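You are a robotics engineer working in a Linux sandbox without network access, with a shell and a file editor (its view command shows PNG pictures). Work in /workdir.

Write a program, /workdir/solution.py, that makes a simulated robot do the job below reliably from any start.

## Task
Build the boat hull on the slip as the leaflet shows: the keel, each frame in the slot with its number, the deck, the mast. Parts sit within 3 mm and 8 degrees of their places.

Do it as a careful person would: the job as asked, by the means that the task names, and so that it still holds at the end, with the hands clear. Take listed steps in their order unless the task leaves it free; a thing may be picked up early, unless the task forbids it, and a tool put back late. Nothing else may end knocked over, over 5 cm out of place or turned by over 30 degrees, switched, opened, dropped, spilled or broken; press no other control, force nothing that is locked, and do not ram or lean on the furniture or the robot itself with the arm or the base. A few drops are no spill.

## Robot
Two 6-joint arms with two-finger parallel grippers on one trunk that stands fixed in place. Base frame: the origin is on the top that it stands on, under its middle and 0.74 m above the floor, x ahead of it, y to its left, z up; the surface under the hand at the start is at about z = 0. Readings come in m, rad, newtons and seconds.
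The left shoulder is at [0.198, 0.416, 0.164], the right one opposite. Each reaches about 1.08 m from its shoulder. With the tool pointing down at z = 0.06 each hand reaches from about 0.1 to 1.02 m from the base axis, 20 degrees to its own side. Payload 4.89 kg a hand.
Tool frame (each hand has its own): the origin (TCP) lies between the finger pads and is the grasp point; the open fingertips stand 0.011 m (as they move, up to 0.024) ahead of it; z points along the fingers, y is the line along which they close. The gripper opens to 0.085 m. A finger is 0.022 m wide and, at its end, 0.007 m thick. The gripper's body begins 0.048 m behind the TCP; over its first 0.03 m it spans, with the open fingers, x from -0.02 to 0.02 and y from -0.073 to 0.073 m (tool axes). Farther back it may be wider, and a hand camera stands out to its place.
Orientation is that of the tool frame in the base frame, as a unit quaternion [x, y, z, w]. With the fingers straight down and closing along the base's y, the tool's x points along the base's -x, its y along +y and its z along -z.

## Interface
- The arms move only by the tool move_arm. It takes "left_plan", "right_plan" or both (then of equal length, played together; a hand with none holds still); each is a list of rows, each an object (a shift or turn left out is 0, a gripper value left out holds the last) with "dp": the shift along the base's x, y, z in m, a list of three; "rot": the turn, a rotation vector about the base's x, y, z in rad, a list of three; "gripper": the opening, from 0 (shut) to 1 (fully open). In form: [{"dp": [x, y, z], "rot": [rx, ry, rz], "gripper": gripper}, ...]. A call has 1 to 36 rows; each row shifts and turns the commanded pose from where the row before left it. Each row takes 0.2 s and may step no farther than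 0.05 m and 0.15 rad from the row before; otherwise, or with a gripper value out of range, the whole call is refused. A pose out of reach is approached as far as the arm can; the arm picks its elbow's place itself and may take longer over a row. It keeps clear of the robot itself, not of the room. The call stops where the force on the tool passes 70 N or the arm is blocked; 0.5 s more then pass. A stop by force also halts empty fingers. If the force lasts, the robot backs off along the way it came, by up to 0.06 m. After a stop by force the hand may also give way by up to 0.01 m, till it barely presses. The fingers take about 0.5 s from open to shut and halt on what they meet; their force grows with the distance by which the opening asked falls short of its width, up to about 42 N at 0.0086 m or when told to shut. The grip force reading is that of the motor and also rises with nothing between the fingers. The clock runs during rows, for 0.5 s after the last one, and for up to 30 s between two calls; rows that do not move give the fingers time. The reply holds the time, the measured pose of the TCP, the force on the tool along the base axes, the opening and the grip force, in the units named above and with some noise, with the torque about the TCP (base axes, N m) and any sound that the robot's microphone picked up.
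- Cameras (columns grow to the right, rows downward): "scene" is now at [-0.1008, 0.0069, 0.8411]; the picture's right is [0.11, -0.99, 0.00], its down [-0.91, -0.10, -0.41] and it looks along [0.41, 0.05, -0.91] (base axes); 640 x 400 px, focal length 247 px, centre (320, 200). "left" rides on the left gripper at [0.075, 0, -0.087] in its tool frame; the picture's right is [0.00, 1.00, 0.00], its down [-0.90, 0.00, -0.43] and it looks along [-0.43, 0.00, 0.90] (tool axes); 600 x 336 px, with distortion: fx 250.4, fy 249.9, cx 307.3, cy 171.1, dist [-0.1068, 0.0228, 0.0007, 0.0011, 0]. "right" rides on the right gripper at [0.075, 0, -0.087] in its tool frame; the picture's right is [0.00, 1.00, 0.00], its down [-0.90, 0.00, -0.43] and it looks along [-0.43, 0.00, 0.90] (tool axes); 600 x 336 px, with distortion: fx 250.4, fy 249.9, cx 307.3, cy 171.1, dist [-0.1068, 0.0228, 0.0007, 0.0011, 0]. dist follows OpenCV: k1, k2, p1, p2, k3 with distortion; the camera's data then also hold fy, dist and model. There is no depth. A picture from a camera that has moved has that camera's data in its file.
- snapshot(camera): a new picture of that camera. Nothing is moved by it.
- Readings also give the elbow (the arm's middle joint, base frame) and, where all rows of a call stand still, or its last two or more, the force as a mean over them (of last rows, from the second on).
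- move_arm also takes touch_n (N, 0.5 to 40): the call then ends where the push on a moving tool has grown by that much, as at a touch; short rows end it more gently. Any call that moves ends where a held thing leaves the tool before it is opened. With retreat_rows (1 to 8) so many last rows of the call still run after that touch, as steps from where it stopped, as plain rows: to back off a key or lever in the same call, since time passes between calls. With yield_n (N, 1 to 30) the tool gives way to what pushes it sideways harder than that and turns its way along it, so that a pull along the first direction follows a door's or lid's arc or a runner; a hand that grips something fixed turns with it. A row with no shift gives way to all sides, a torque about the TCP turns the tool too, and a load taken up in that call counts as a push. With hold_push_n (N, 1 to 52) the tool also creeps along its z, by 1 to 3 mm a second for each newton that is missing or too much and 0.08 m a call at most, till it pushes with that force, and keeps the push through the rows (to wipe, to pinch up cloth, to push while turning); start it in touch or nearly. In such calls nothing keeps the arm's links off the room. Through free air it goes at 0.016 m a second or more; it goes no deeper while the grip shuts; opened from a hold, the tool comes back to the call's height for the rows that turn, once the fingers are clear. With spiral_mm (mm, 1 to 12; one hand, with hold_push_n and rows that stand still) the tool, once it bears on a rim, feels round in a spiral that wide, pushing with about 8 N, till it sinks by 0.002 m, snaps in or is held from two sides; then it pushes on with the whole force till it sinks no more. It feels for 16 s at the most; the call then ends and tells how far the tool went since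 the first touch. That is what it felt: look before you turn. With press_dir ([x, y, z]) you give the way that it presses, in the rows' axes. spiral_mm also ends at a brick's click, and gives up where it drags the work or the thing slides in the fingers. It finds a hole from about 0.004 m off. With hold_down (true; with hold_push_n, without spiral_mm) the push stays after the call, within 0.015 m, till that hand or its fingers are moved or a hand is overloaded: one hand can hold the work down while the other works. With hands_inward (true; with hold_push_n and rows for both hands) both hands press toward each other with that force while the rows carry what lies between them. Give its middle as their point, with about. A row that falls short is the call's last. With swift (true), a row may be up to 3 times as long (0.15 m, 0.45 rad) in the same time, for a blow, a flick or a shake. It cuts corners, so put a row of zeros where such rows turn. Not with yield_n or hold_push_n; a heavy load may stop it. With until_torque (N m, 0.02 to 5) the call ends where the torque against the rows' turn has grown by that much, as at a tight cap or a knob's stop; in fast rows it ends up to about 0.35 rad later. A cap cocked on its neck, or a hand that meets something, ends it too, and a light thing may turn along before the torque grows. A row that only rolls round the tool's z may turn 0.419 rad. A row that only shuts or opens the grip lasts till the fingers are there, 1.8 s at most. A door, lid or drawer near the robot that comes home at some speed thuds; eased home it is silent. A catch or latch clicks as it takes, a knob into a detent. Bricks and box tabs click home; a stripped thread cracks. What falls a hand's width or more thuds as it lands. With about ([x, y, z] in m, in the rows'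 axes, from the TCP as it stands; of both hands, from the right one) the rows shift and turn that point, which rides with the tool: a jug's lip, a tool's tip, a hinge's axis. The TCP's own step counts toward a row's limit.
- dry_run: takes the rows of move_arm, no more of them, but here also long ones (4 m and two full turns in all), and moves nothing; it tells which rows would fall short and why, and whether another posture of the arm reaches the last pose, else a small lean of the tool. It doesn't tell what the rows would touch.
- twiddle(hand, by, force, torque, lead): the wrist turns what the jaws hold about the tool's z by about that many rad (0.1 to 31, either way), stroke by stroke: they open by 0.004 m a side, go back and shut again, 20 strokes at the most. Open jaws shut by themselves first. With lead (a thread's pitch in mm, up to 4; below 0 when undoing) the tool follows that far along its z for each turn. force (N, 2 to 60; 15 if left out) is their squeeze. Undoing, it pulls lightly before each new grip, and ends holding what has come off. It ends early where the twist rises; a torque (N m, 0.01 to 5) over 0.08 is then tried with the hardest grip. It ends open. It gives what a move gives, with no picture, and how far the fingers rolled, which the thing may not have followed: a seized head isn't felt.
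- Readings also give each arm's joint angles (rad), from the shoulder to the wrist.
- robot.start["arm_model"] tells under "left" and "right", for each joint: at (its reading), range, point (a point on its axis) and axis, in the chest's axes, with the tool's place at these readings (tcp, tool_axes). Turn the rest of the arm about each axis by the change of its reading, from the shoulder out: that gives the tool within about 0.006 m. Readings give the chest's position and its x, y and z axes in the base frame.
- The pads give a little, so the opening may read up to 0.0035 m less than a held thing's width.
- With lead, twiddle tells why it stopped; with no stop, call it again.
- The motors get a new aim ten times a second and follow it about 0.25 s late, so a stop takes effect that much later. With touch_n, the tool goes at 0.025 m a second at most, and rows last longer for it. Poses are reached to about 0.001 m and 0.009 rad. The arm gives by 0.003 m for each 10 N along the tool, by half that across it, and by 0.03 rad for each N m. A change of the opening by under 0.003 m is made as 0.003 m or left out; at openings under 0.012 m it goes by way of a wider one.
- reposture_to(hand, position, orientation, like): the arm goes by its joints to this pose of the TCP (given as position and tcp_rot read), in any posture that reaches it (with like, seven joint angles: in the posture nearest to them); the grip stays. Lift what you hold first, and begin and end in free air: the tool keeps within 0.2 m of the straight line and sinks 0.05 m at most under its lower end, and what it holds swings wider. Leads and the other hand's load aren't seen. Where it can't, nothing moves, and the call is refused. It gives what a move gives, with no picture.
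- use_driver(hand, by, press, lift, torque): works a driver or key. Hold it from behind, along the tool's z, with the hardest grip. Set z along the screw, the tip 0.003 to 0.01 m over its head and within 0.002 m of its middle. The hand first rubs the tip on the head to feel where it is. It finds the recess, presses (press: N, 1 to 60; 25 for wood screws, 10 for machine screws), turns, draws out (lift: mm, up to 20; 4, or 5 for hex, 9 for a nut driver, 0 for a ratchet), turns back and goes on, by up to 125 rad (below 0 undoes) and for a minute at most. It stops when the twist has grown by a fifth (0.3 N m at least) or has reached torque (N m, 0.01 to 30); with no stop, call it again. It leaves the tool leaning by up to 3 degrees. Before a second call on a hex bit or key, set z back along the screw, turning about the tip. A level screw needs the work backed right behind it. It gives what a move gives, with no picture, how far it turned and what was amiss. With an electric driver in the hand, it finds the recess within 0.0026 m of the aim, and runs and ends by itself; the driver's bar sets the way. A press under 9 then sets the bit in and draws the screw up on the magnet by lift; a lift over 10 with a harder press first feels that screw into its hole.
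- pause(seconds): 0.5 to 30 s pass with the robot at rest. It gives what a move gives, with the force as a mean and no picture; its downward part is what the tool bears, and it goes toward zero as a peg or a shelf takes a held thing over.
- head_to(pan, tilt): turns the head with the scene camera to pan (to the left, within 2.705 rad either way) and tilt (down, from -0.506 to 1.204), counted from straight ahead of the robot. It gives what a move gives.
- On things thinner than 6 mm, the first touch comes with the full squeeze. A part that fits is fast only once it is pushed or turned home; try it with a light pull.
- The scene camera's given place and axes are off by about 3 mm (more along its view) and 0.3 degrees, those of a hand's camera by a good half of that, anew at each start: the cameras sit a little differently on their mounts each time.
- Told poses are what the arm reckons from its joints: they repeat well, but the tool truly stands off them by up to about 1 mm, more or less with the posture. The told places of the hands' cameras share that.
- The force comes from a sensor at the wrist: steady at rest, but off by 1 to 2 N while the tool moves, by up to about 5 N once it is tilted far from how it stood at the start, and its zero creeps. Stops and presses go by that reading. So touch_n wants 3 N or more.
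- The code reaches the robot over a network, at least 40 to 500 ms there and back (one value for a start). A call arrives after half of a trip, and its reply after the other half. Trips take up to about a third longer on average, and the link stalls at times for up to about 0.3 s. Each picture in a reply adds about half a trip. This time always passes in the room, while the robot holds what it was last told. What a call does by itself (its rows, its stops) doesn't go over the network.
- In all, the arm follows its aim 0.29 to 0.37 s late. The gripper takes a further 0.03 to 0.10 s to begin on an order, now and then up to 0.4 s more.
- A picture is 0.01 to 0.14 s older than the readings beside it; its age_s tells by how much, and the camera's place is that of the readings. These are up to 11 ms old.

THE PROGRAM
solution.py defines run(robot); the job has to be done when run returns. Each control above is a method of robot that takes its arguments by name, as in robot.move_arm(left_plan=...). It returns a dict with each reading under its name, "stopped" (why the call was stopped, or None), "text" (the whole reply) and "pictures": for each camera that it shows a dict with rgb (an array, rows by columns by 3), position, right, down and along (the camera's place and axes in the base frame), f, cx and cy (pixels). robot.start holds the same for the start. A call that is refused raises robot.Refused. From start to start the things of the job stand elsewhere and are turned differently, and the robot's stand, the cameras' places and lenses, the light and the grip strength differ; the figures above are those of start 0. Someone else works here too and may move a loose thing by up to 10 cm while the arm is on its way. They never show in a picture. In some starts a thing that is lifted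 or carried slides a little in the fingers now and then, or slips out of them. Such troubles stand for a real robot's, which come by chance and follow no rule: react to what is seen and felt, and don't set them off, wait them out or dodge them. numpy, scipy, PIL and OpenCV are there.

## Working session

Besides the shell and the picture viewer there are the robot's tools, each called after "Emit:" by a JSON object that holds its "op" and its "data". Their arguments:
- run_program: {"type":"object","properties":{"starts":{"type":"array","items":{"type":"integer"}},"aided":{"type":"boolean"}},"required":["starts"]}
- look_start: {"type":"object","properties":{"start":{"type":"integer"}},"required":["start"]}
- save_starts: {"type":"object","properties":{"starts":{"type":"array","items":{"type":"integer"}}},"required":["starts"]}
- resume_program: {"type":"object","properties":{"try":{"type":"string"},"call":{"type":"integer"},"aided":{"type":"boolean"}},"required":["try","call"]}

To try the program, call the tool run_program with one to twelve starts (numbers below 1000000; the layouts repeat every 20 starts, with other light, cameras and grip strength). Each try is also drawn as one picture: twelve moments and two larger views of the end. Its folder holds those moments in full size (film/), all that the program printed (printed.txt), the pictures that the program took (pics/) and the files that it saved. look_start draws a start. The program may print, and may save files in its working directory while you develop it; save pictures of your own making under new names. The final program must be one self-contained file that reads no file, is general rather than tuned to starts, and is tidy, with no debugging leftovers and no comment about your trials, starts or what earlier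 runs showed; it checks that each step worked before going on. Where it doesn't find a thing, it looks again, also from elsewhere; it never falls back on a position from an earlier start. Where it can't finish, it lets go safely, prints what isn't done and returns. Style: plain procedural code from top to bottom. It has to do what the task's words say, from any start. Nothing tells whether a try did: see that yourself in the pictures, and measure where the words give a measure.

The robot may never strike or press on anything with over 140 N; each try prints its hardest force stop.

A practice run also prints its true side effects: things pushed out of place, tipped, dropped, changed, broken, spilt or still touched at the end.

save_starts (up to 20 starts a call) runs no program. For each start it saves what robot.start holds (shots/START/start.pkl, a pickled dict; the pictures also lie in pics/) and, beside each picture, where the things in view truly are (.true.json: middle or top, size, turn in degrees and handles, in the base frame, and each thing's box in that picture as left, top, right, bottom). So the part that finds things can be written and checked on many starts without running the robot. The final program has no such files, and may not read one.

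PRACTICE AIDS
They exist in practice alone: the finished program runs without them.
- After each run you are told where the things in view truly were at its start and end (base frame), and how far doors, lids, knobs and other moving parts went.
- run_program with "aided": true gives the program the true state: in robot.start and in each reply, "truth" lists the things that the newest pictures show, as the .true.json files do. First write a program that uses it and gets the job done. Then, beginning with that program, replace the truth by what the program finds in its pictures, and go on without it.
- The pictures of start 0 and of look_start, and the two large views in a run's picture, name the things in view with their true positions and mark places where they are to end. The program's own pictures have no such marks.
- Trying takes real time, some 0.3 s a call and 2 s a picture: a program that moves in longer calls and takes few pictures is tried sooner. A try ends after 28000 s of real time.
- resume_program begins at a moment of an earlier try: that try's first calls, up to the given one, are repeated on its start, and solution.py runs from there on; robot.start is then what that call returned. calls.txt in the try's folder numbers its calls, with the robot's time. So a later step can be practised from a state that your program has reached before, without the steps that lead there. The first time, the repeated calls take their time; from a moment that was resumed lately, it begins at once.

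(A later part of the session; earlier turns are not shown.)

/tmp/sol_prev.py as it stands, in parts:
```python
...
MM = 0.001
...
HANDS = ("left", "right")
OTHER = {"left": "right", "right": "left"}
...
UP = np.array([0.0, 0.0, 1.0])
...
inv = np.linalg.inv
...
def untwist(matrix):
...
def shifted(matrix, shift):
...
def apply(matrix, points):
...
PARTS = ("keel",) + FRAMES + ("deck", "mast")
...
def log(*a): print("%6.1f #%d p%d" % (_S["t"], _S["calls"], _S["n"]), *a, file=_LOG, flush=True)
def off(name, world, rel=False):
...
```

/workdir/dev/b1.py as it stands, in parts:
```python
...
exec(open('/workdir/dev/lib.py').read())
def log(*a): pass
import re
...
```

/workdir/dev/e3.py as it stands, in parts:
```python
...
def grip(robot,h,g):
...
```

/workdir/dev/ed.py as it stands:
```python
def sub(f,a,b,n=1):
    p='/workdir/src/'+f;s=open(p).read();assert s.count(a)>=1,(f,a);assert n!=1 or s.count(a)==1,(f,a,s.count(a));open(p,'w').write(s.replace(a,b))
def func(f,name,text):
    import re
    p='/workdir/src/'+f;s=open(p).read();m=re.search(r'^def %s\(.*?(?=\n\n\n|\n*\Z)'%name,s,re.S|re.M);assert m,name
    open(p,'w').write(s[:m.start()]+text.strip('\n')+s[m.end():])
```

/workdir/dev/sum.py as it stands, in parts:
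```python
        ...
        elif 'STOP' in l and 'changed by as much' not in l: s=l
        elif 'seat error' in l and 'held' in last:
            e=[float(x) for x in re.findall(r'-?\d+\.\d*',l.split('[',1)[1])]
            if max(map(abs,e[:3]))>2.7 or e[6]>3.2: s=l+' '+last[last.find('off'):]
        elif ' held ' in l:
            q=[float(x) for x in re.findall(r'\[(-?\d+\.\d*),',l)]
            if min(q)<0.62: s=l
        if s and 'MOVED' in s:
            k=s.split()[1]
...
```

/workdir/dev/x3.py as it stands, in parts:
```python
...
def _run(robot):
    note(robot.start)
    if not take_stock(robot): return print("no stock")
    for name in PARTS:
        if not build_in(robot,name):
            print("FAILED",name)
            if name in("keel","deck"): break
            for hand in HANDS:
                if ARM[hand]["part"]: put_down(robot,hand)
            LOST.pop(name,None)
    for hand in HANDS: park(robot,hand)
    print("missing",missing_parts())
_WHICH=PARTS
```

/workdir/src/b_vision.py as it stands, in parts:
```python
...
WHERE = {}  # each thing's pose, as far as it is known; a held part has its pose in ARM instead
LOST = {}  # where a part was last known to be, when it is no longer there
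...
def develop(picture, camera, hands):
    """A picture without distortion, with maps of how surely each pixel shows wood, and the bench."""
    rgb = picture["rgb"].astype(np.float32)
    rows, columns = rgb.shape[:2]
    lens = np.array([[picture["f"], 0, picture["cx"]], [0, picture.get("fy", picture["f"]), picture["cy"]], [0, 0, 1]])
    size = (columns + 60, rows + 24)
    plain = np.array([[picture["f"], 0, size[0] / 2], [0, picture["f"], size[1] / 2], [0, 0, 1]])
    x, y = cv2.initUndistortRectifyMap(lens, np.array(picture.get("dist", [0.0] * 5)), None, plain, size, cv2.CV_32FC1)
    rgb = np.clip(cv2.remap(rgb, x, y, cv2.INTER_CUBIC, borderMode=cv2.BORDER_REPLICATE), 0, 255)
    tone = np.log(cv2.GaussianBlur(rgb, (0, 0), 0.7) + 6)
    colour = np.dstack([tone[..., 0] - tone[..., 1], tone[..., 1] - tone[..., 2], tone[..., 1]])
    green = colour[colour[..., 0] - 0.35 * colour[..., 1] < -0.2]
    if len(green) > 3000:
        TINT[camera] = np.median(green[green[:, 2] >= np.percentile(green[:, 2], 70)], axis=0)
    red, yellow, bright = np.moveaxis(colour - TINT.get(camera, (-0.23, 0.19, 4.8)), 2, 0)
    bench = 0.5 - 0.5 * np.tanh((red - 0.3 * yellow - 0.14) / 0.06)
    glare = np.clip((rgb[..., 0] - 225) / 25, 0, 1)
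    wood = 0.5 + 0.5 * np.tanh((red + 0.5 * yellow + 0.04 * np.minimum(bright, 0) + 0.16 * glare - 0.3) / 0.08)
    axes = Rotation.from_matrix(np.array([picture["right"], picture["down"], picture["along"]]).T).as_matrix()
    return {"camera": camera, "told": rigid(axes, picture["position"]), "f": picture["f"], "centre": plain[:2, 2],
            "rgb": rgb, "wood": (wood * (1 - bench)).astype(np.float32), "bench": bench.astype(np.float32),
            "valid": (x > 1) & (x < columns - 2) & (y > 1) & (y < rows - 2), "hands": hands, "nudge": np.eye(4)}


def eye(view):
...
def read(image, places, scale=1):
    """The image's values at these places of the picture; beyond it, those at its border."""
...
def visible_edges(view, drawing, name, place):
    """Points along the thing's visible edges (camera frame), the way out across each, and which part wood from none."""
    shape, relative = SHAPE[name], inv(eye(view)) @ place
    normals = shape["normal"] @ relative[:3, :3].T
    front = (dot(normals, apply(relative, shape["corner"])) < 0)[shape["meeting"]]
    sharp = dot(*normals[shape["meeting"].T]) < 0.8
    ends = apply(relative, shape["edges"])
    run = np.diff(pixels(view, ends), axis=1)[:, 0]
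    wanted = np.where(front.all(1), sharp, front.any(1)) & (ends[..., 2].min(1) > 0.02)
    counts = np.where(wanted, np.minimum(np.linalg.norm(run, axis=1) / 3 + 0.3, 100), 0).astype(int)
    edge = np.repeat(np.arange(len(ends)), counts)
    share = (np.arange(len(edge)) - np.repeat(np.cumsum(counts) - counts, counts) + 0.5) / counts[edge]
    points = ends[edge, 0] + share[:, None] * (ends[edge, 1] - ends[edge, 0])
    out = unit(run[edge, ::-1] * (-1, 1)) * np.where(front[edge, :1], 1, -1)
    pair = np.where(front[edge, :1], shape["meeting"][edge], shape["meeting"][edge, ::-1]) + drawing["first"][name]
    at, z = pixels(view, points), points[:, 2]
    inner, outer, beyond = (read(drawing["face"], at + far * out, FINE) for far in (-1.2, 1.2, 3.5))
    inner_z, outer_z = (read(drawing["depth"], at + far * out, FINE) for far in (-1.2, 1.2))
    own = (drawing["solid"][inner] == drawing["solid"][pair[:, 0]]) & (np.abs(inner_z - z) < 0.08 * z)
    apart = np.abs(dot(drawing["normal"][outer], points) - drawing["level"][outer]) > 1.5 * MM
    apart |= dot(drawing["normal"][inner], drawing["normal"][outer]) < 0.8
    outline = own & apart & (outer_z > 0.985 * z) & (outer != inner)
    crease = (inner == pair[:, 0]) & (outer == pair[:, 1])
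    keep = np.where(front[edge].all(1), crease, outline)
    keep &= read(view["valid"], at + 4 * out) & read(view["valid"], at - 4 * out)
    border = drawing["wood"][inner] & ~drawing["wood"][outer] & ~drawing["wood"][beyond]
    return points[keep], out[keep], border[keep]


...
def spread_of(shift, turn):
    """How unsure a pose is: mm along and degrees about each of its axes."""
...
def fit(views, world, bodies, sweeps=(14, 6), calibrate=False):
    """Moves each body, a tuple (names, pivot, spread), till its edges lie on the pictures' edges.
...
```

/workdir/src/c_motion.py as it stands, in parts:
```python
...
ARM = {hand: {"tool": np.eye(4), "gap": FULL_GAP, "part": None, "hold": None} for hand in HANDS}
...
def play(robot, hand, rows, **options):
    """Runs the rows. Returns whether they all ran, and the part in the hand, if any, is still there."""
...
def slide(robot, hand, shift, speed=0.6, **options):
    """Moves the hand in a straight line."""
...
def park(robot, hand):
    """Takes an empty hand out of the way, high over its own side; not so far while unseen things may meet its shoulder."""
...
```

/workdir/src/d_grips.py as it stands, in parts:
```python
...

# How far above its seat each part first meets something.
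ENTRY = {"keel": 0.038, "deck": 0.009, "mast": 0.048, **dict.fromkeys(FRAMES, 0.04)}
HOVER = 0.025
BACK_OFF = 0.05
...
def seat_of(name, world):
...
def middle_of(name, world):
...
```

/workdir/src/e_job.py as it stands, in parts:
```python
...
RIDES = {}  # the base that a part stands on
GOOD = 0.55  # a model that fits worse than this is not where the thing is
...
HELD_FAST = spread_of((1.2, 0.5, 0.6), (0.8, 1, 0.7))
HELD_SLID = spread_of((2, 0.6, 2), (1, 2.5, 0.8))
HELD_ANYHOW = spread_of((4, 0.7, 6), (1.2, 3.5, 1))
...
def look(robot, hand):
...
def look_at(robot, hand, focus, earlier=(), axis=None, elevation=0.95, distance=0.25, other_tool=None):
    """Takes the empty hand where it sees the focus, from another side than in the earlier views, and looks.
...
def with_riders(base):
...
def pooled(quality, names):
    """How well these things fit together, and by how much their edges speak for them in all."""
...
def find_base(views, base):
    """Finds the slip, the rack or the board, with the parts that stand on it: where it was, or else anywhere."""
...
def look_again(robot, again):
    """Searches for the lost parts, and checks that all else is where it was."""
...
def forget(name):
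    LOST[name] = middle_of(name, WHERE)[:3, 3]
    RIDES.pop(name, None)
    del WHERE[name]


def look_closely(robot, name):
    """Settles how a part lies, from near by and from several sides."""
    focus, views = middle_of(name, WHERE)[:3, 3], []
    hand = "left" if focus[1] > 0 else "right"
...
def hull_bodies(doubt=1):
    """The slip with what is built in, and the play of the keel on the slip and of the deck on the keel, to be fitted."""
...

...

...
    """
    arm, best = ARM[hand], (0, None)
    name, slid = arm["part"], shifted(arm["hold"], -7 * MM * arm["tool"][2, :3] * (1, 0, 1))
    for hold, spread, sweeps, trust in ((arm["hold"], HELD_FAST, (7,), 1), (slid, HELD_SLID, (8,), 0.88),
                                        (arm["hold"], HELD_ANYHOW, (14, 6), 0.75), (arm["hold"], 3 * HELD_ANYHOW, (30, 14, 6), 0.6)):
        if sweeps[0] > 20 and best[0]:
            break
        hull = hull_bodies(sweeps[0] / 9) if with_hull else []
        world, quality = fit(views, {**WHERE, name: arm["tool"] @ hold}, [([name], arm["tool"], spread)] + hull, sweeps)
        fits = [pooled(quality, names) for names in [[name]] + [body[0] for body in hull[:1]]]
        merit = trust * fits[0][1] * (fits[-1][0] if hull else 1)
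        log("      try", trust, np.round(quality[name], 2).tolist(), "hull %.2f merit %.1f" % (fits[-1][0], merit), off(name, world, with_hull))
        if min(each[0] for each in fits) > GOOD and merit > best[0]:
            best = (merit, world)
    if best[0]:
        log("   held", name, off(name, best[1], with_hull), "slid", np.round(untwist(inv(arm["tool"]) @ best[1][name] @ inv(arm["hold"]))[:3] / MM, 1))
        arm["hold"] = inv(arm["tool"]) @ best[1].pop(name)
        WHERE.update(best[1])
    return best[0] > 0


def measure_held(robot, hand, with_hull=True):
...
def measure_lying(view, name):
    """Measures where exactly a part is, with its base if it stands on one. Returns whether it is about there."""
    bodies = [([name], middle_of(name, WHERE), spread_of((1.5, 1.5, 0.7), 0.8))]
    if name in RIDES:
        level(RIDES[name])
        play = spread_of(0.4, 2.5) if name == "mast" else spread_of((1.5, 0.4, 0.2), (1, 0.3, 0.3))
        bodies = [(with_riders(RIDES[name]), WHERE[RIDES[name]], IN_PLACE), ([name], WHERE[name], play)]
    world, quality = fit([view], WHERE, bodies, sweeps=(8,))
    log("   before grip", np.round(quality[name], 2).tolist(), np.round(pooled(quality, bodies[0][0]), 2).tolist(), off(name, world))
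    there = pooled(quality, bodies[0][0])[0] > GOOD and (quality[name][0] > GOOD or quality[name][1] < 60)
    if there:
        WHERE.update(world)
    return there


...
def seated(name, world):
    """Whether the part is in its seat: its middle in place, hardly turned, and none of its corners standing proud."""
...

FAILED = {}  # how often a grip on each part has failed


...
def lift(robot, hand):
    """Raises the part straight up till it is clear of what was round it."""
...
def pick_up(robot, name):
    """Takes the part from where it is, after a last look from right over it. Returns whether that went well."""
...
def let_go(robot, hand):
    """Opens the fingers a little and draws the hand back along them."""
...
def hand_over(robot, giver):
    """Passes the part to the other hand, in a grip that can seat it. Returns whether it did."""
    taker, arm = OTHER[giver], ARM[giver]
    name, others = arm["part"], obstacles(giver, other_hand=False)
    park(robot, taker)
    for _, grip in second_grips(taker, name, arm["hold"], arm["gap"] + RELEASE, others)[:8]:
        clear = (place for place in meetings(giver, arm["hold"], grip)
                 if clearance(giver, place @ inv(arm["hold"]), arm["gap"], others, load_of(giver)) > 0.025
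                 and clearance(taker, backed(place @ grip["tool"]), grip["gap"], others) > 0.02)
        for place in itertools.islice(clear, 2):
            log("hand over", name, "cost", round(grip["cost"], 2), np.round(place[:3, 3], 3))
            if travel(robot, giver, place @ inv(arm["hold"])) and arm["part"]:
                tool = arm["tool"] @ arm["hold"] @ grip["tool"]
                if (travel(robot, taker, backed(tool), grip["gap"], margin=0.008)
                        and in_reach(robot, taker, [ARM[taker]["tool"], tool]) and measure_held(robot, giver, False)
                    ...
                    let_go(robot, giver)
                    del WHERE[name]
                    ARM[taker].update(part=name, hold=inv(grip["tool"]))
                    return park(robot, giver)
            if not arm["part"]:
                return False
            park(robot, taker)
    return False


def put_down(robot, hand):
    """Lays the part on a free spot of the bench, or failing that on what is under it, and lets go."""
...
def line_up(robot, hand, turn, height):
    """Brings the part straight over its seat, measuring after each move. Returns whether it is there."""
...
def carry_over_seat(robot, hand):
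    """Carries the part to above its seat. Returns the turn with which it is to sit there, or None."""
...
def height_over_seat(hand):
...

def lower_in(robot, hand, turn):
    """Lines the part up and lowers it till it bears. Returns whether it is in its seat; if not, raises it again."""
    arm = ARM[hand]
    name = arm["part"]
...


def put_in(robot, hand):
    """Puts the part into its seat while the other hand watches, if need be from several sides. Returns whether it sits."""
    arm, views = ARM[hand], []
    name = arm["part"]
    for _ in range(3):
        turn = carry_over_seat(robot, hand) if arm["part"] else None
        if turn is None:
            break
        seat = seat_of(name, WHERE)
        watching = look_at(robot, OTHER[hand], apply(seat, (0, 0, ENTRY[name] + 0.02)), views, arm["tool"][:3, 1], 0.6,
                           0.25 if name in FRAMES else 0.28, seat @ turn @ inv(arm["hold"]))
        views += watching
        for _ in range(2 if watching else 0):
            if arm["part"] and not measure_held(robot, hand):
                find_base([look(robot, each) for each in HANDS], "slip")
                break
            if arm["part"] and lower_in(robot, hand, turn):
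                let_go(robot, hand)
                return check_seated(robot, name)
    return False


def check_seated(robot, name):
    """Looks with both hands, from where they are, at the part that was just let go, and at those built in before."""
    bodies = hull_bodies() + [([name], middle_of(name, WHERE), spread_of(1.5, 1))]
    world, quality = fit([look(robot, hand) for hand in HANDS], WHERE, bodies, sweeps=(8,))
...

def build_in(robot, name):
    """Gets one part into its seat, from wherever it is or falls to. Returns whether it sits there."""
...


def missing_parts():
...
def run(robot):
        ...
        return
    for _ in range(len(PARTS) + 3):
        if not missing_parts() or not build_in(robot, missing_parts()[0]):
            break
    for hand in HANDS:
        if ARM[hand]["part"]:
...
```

View /tmp/a.png

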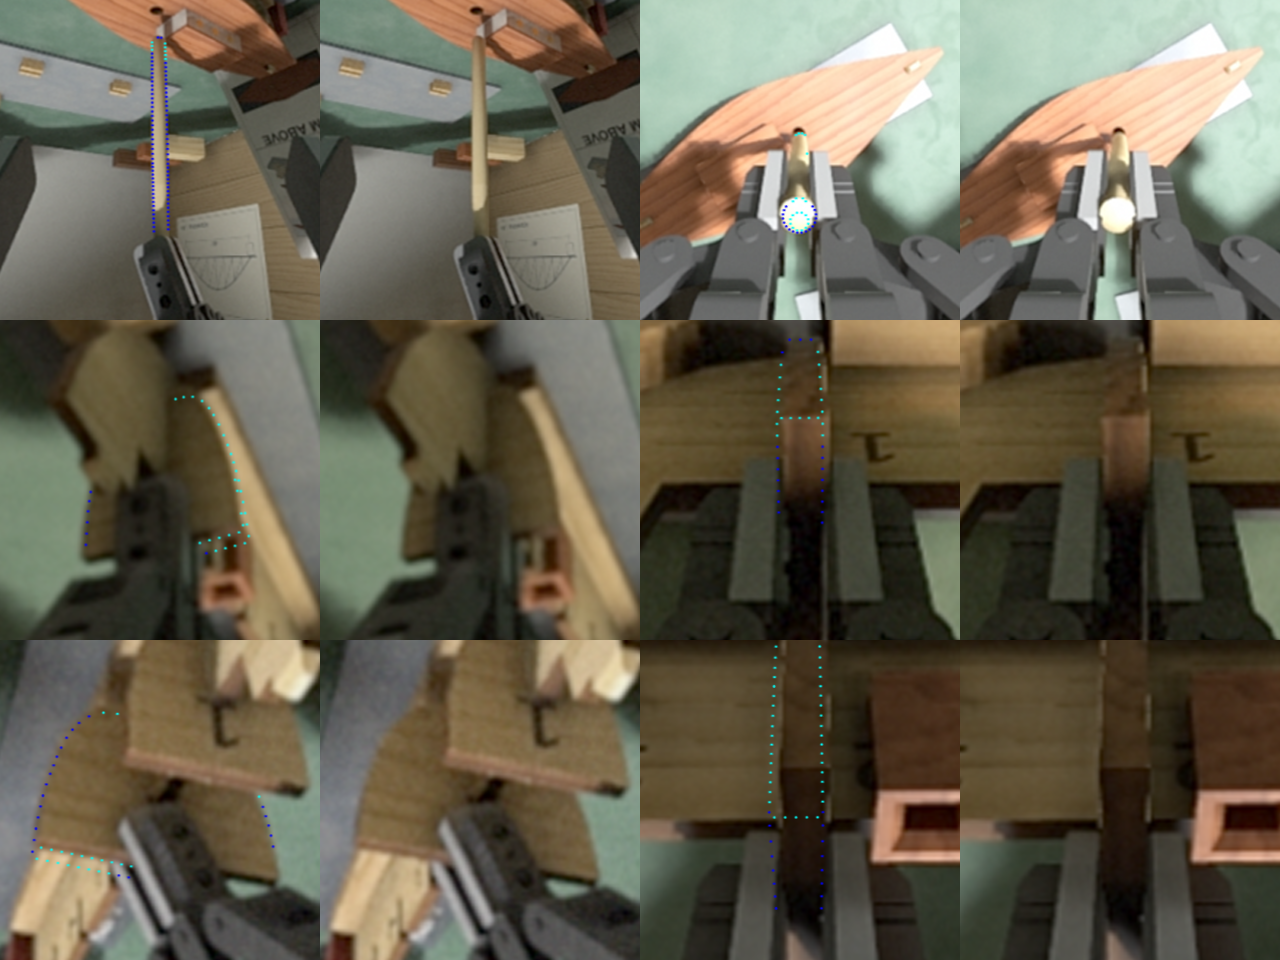

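```bash
cd /workdir && sed -i 's/^def log(\*a): pass/def log(*a): pass\ndef off(*a): return ""/' dev/b1.py && python3 /tmp/q.py | tail -1
```

```text
{'slip': [0.4, 0.5, 0.0], 'keel': [-0.8, 1.4, -0.1], 'frame 3': [-1.5, 0.8, 0.4], 'deck': [-0.8, 1.6, -0.0], 'mast': [0.1, -0.9, -0.0]} [array([ 0.1,  0.1, -0. ]), array([ 0.1, -0.1, -0.3])]
```

View /tmp/a.png

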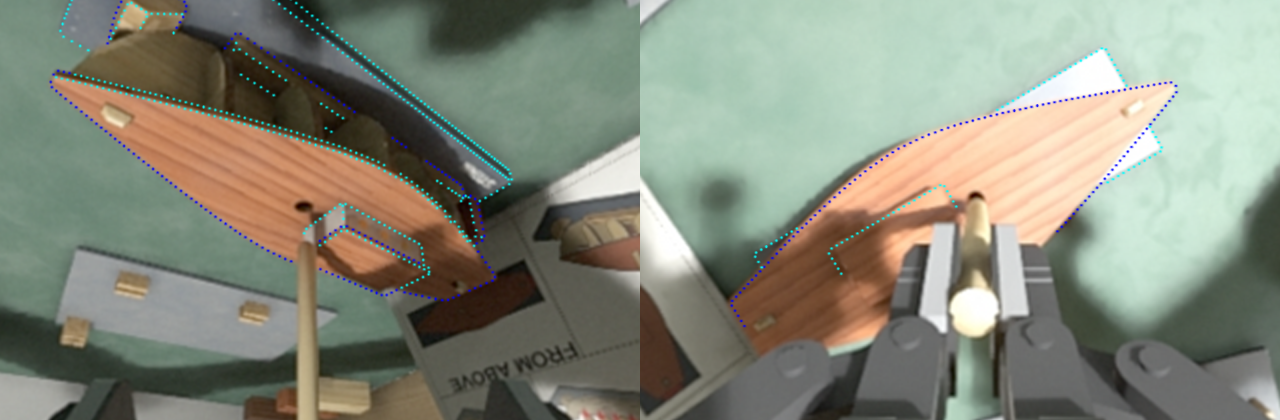

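```bash
cd /workdir && python3 - <<'E'
exec(open('/workdir/dev/ed.py').read())
sub('b_vision.py','''"hands": hands, "nudge": np.eye(4)}''','''"hands": hands, "nudge": np.eye(4),
            "nearest": 0.02}''')
sub('b_vision.py','''    keep = np.where(front[edge].all(1), crease, outline)
''','''    keep = np.where(front[edge].all(1), crease, outline) & (z > view["nearest"])
''')
sub('d_grips.py','''# How far above its seat each part first meets something.
ENTRY = {"keel": 0.038, "deck": 0.009, "mast": 0.048, **dict.fromkeys(FRAMES, 0.04)}
''','''# How far above its seat each part may first meet something, where it may catch, and from where it drops in by itself.
ENTRY = {"keel": 0.038, "deck": 0.009, "mast": 0.055, **dict.fromkeys(FRAMES, 0.04)}
CATCH = {"keel": 0.012, "deck": 0.006, "mast": 0.024, **dict.fromkeys(FRAMES, 0.018)}
ENGAGED = {name: 0.5 * height for name, height in CATCH.items()}
''')
func('e_job.py','fit_held','''
def weigh_guesses(views, name, guesses, pivot, with_hull=True):
    """Fits a part, and the hull with it, from several guesses: (pose, spread, sweeps, trust).

    Returns the world that fits best, counting the trust in its guess, and its qualities; None where none fits.
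    """
    best = (0, None, None)
    for place, spread, sweeps, trust in guesses:
        hull = hull_bodies(max(sweeps[0] / 10, 1)) if with_hull else []
        world, quality = fit(views, {**WHERE, name: place}, [([name], pivot, spread)] + hull, sweeps)
        (part_fit, merit), hull_fit = pooled(quality, [name]), pooled(quality, hull[0][0])[0] if hull else 1
        log("      try", trust, np.round(quality[name], 2).tolist(), "hull %.2f merit %.1f" % (hull_fit, trust * merit * hull_fit), off(name, world, with_hull))
        if min(part_fit, hull_fit) > GOOD and trust * merit * hull_fit > best[0]:
            best = (trust * merit * hull_fit, world, quality)
    return best[1:]


def fit_held(views, hand, with_hull):
    """Finds how the hand holds its part, and where the hull is. Returns whether they fit.

    The part is taken to be as before, unless it fits clearly better slid down in the fingers, or shifted anyhow.
    """
    arm = ARM[hand]
    name, place = arm["part"], arm["tool"] @ arm["hold"]
    slid = arm["tool"] @ shifted(arm["hold"], -7 * MM * arm["tool"][2, :3] * (1, 0, 1))
    if name == "mast":  # its knob, right before the holding hand's camera, would mislead
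        views = [dict(view, nearest=0.105) for view in views]
    likely = [(place, HELD_FAST, (7,), 1), (slid, HELD_SLID, (8,), 0.88), (place, HELD_ANYHOW, (14, 6), 0.75)]
    world = (weigh_guesses(views, name, likely, arm["tool"], with_hull)[0]
             or weigh_guesses(views, name, [(place, 3 * HELD_ANYHOW, (30, 14, 6), 1)], arm["tool"], with_hull)[0])
    log("   held", name, world and (off(name, world, with_hull), "slid", np.round(untwist(inv(arm["tool"]) @ world[name] @ inv(arm["hold"]))[:3] / MM, 1).tolist()))
    if world:
        arm["hold"] = inv(arm["tool"]) @ world.pop(name)
        WHERE.update(world)
    return bool(world)
''')
sub('e_job.py','''    there = pooled(quality, bodies[0][0])[0] > GOOD and (quality[name][0] > GOOD or quality[name][1] < 60)
''','''    own, together = quality[name][0] if quality[name][1] > 50 else GOOD, pooled(quality, bodies[0][0])[0]
    there = min(own, together) > 0.5 and own + together > 2 * GOOD
''')
func('e_job.py','lower_in','''
def lower_in(robot, hand):
    """Lowers the part till it bears; where it catches, it feels round for the way in. Returns whether it went in."""
    arm = ARM[hand]
    name = arm["part"]
    firm = name in FRAMES and np.linalg.norm(apply(inv(arm["hold"]), (0, 0, 0.015))[:2]) < 8 * MM
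    slide(robot, hand, -(height_over_seat(hand) + 2.5 * MM) * UP, touch_n=15 if firm else 8)
    log("   lowered to", arm["part"] and round(height_over_seat(hand) / MM, 1), "firm", firm)
    if arm["part"] and height_over_seat(hand) > ENGAGED[name]:
        play(robot, hand, [{}] * 3, hold_push_n=13 if firm else 9, spiral_mm=2, press_dir=[0, 0, -1])
        log("   spiral to", arm["part"] and round(height_over_seat(hand) / MM, 1))
        if arm["part"]:
            measure_held(robot, hand)
    return bool(arm["part"]) and height_over_seat(hand) < ENGAGED[name]


def draw_back(robot, hand):
    """Raises a part that did not go in. Where the hull seems to come along, both are set down again and let go."""
    arm = ARM[hand]
    name, rise = arm["part"], max(ENTRY[arm["part"]] + 6 * MM - height_over_seat(hand), 3 * MM)
    if slide(robot, hand, rise * UP, speed=0.3) and not measure_held(robot, hand):
        slide(robot, hand, -rise * UP, touch_n=6)
        if arm["part"]:
            let_go(robot, hand)
            forget(name)
''')
func('e_job.py','put_in','''
def put_in(robot, hand):
    """Puts the part into its seat and lets go, while the other hand watches; if need be, it watches from other sides."""
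    arm, views = ARM[hand], []
    name = arm["part"]
    for _ in range(3):
        turn = carry_over_seat(robot, hand) if arm["part"] else None
        if turn is None:
            return
        seat = seat_of(name, WHERE)
        watching = look_at(robot, OTHER[hand], apply(seat, (0, 0, ENTRY[name] + 0.02)), views, arm["tool"][:3, 1], 0.6,
                           0.25 if name in FRAMES else 0.28, seat @ turn @ inv(arm["hold"]))
        views += watching
        if watching and not measure_held(robot, hand):
            find_base([look(robot, each) for each in HANDS], "slip")
        elif watching:
            for _ in range(2):
                if not (arm["part"] and line_up(robot, hand, turn, ENTRY[name] + 5 * MM)):
                    break
                if lower_in(robot, hand):
                    let_go(robot, hand)
                    check_seated(robot, name, turn)
                elif arm["part"]:
                    draw_back(robot, hand)
''')
func('e_job.py','check_seated','''
def check_seated(robot, name, turn):
    """Looks with both hands, from where they are, at the part that was just let go, and at those built in before."""
    seat, spread = seat_of(name, WHERE) @ turn, spread_of(0.7, 0.8)
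    guesses = [(seat, spread, (6,), 1), (shifted(seat, CATCH[name] * UP), spread, (6,), 0.8),
               (WHERE[name], 3 * spread, (12, 6), 0.75)]
    world, quality = weigh_guesses([look(robot, hand) for hand in HANDS], name, guesses, seat)
    log("   let go", quality and {key: np.round(value, 2).tolist() for key, value in quality.items()})
    if not world:
        forget(name)
        return
    WHERE.update(world)
    if seated(name, WHERE):
        RIDES[name] = "slip"
    for frame in FRAMES if name in FRAMES else ():
        if frame in quality and quality[frame][0] < 0.4 and quality[frame][1] > 100:
            forget(frame)
''')
func('e_job.py','build_in','''
def work_on(robot, name, step):
    """Does the next thing that brings this part nearer to its seat, wherever it is or has fallen to."""
    hand = next((hand for hand in HANDS if ARM[hand]["part"]), None)
    log("==", name, "attempt", step, "hand", hand, "lost", list(LOST))
    if hand and ARM[hand]["part"] != name:
        put_down(robot, hand)
    elif hand:
        put_in(robot, hand)
        if ARM[hand]["part"] and (PASSED.get(name, 0) > 1 or not hand_over(robot, hand)) and ARM[hand]["part"]:
            put_down(robot, hand)
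    elif name in LOST:
        look_again(robot, step)
    elif seated(name, WHERE):
        RIDES[name] = "slip"
    elif not pick_up(robot, name) and name in WHERE:
        LOST[name] = middle_of(name, WHERE)[:3, 3]
''')
sub('e_job.py','''    for _ in range(len(PARTS) + 3):
        if not missing_parts() or not build_in(robot, missing_parts()[0]):
            break
''','''    steps = dict.fromkeys(PARTS, 0)
    while missing_parts() and steps[missing_parts()[0]] < 24:
        name = missing_parts()[0]
        work_on(robot, name, steps[name])
        steps[name] += 1
''')
sub('e_job.py','''FAILED = {}  # how often a grip on each part has failed
''','''FAILED = {}  # how often taking each part has failed
PASSED = {}  # how often each part has gone from hand to hand since it was taken up
''')
sub('e_job.py','''                    ARM[taker].update(part=name, hold=inv(grip["tool"]))
                    return park(robot, giver)
''','''                    ARM[taker].update(part=name, hold=inv(grip["tool"]))
                    PASSED[name] += 1
                    park(robot, giver)
                    return True
''')
sub('e_job.py','''        RIDES.pop(name, None)
        del WHERE[name]
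        return lift(robot, hand)
''','''        PASSED[name] = 0
        RIDES.pop(name, None)
        del WHERE[name]
        return lift(robot, hand)
''')
sub('e_job.py','PASSED.get(name, 0) > 1','PASSED[name] > 1')
sub('e_job.py','''    del WHERE[name]


def look_closely''','''    del WHERE[name]
    for rider in with_riders("slip")[1:] if name == "keel" else ():
        forget(rider)


def look_closely''')
s=open('/workdir/dev/x3.py').read()
a=s.index('    for name in PARTS:');b=s.index('    for hand in HANDS: park')
s=s[:a]+'''    for name in PARTS:
        for step in range(14):
            if RIDES.get(name)=="slip": break
            work_on(robot,name,step)
        else:
            print("FAILED",name)
            if name in("keel","deck"): break
            for hand in HANDS:
                if ARM[hand]["part"]: put_down(robot,hand)
            LOST.pop(name,None)
'''+s[b:]
open('/workdir/dev/x3.py','w').write(s)
s=open('/workdir/dev/sum.py').read()
s=s.replace("elif 'seat error' in l and 'held' in last:","elif 'spiral to' in l: s=last+l[l.find('spiral'):]\n        elif 'drag' in l or 'let go None' in l or l.endswith('None') and ' held ' in l: s=l\n        elif 'seat error' in l and 'let go' in last:")
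a=s.index("        elif ' held ' in l:");b=s.index("        if s and 'MOVED'");s=s[:a]+s[b:]
s=s.replace(" s=l+' '+last[last.find('off'):]"," s=l").replace("        last=l","        if 'STOP' not in l: last=l")
open('/workdir/dev/sum.py','w').write(s)
E
grep -h "no way\| dry " runs/014_start0/log.txt | head -24 | tr -s ' ' | cut -c1-150; grep -h "no way" runs/014_start[1236]/log.txt | tr -s ' ' | head -14| cut -c1-110
```

```text
 52.7 #33 p9 dry left [0.28 0.426 0.185] left hand would fall short: row 18, 19 (row 18: the arm would meet the robot's body; short by 0.002 m and 0.1
 52.7 #34 p9 dry left [0.28 0.426 0.185] left hand would fall short: row 18, 19 (row 18: the arm would meet the robot's body; short by 0.003 m and 0.2
 52.7 #35 p9 dry left [0.28 0.426 0.185] left hand would fall short: row 16, 17, 18, 19 (row 16: the arm would meet the robot's body; short by 0.001 m
 52.7 #36 p9 dry left [0.28 0.426 0.185] left hand would fall short: row 19 (row 19: the arm would meet the robot's body; short by 0.004 m and 0.035 r
 52.7 #37 p9 dry left [0.28 0.426 0.185] left hand would fall short: row 17, 18, 19 (row 17: the arm would meet the robot's body; short by 0.001 m and
 52.7 #38 p9 dry left [0.28 0.426 0.185] left hand would fall short: row 16, 17, 18, 19 (row 16: the arm would meet the robot's body; short by 0.004 m
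 52.7 #38 p9 no way left [0.28 0.426 0.185] start room 0.030 goal room 0.030
 191.5 #128 p37 no way right [0.235 0.048 0.227] start room 0.030 goal room 0.019
 191.5 #128 p37 no way right [0.204 0.037 0.265] start room 0.030 goal room 0.030
 191.5 #128 p37 no way right [0.222 0.044 0.336] start room 0.030 goal room 0.030
 199.0 #131 p37 no way right [0.235 0.048 0.227] start room 0.030 goal room 0.019
 199.0 #131 p37 no way right [0.204 0.037 0.265] start room 0.030 goal room 0.030
 199.0 #131 p37 no way right [0.222 0.044 0.336] start room 0.030 goal room 0.030
 206.7 #134 p37 no way right [0.235 0.048 0.227] start room 0.030 goal room 0.019
 206.7 #134 p37 no way right [0.204 0.037 0.265] start room 0.030 goal room 0.030
 206.7 #134 p37 no way right [0.222 0.044 0.336] start room 0.030 goal room 0.030
 314.0 #202 p62 no way right [0.236 0.045 0.227] start room 0.030 goal room 0.022
 314.0 #202 p62 no way right [0.205 0.034 0.265] start room 0.030 goal room 0.030
 314.0 #202 p62 no way right [0.223 0.04 0.336] start room 0.030 goal room 0.030
 321.5 #205 p62 no way right [0.236 0.045 0.227] start room 0.030 goal room 0.022
 321.5 #205 p62 no way right [0.205 0.034 0.265] start room 0.030 goal room 0.030
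 321.5 #205 p62 no way right [0.223 0.04 0.336] start room 0.030 goal room 0.030
 328.8 #208 p62 no way right [0.236 0.045 0.227] start room 0.030 goal room 0.022
 328.8 #208 p62 no way right [0.205 0.034 0.265] start room 0.030 goal room 0.030
 607.2 #387 p161 no way left [0.162 0.028 0.249] start room 0.030 goal room 0.030
 686.2 #425 p184 no way left [0.4 0.36 0.33] start room 0.026 goal room 0.030
 686.2 #425 p184 no way left [0.4 0.3 0.33] start room 0.026 goal room 0.030
 686.2 #425 p184 no way left [0.42 0.24 0.35] start room 0.026 goal room 0.030
 686.2 #425 p184 no way left [0.45 0.18 0.36] start room 0.026 goal room 0.027
 566.7 #309 p114 no way left [0.222 0.061 0.274] start room 0.030 goal room 0.018
 667.0 #355 p139 no way left [0.187 0.059 0.312] start room 0.030 goal room 0.030
 667.0 #355 p139 no way left [0.194 0.021 0.312] start room 0.030 goal room 0.030
 268.1 #203 p74 no way right [ 0.4 -0.36 0.33] start room 0.024 goal room 0.030
 291.5 #218 p75 no way right [ 0.142 -0.072 0.208] start room 0.030 goal room 0.026
 594.2 #369 p151 no way left [0.4 0.36 0.33] start room 0.030 goal room 0.030
 594.2 #369 p151 no way left [0.4 0.3 0.33] start room 0.030 goal room 0.030
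 594.2 #369 p151 no way left [0.42 0.24 0.35] start room 0.030 goal room 0.030
 594.2 #369 p151 no way left [0.45 0.18 0.36] start room 0.030 goal room 0.024
```

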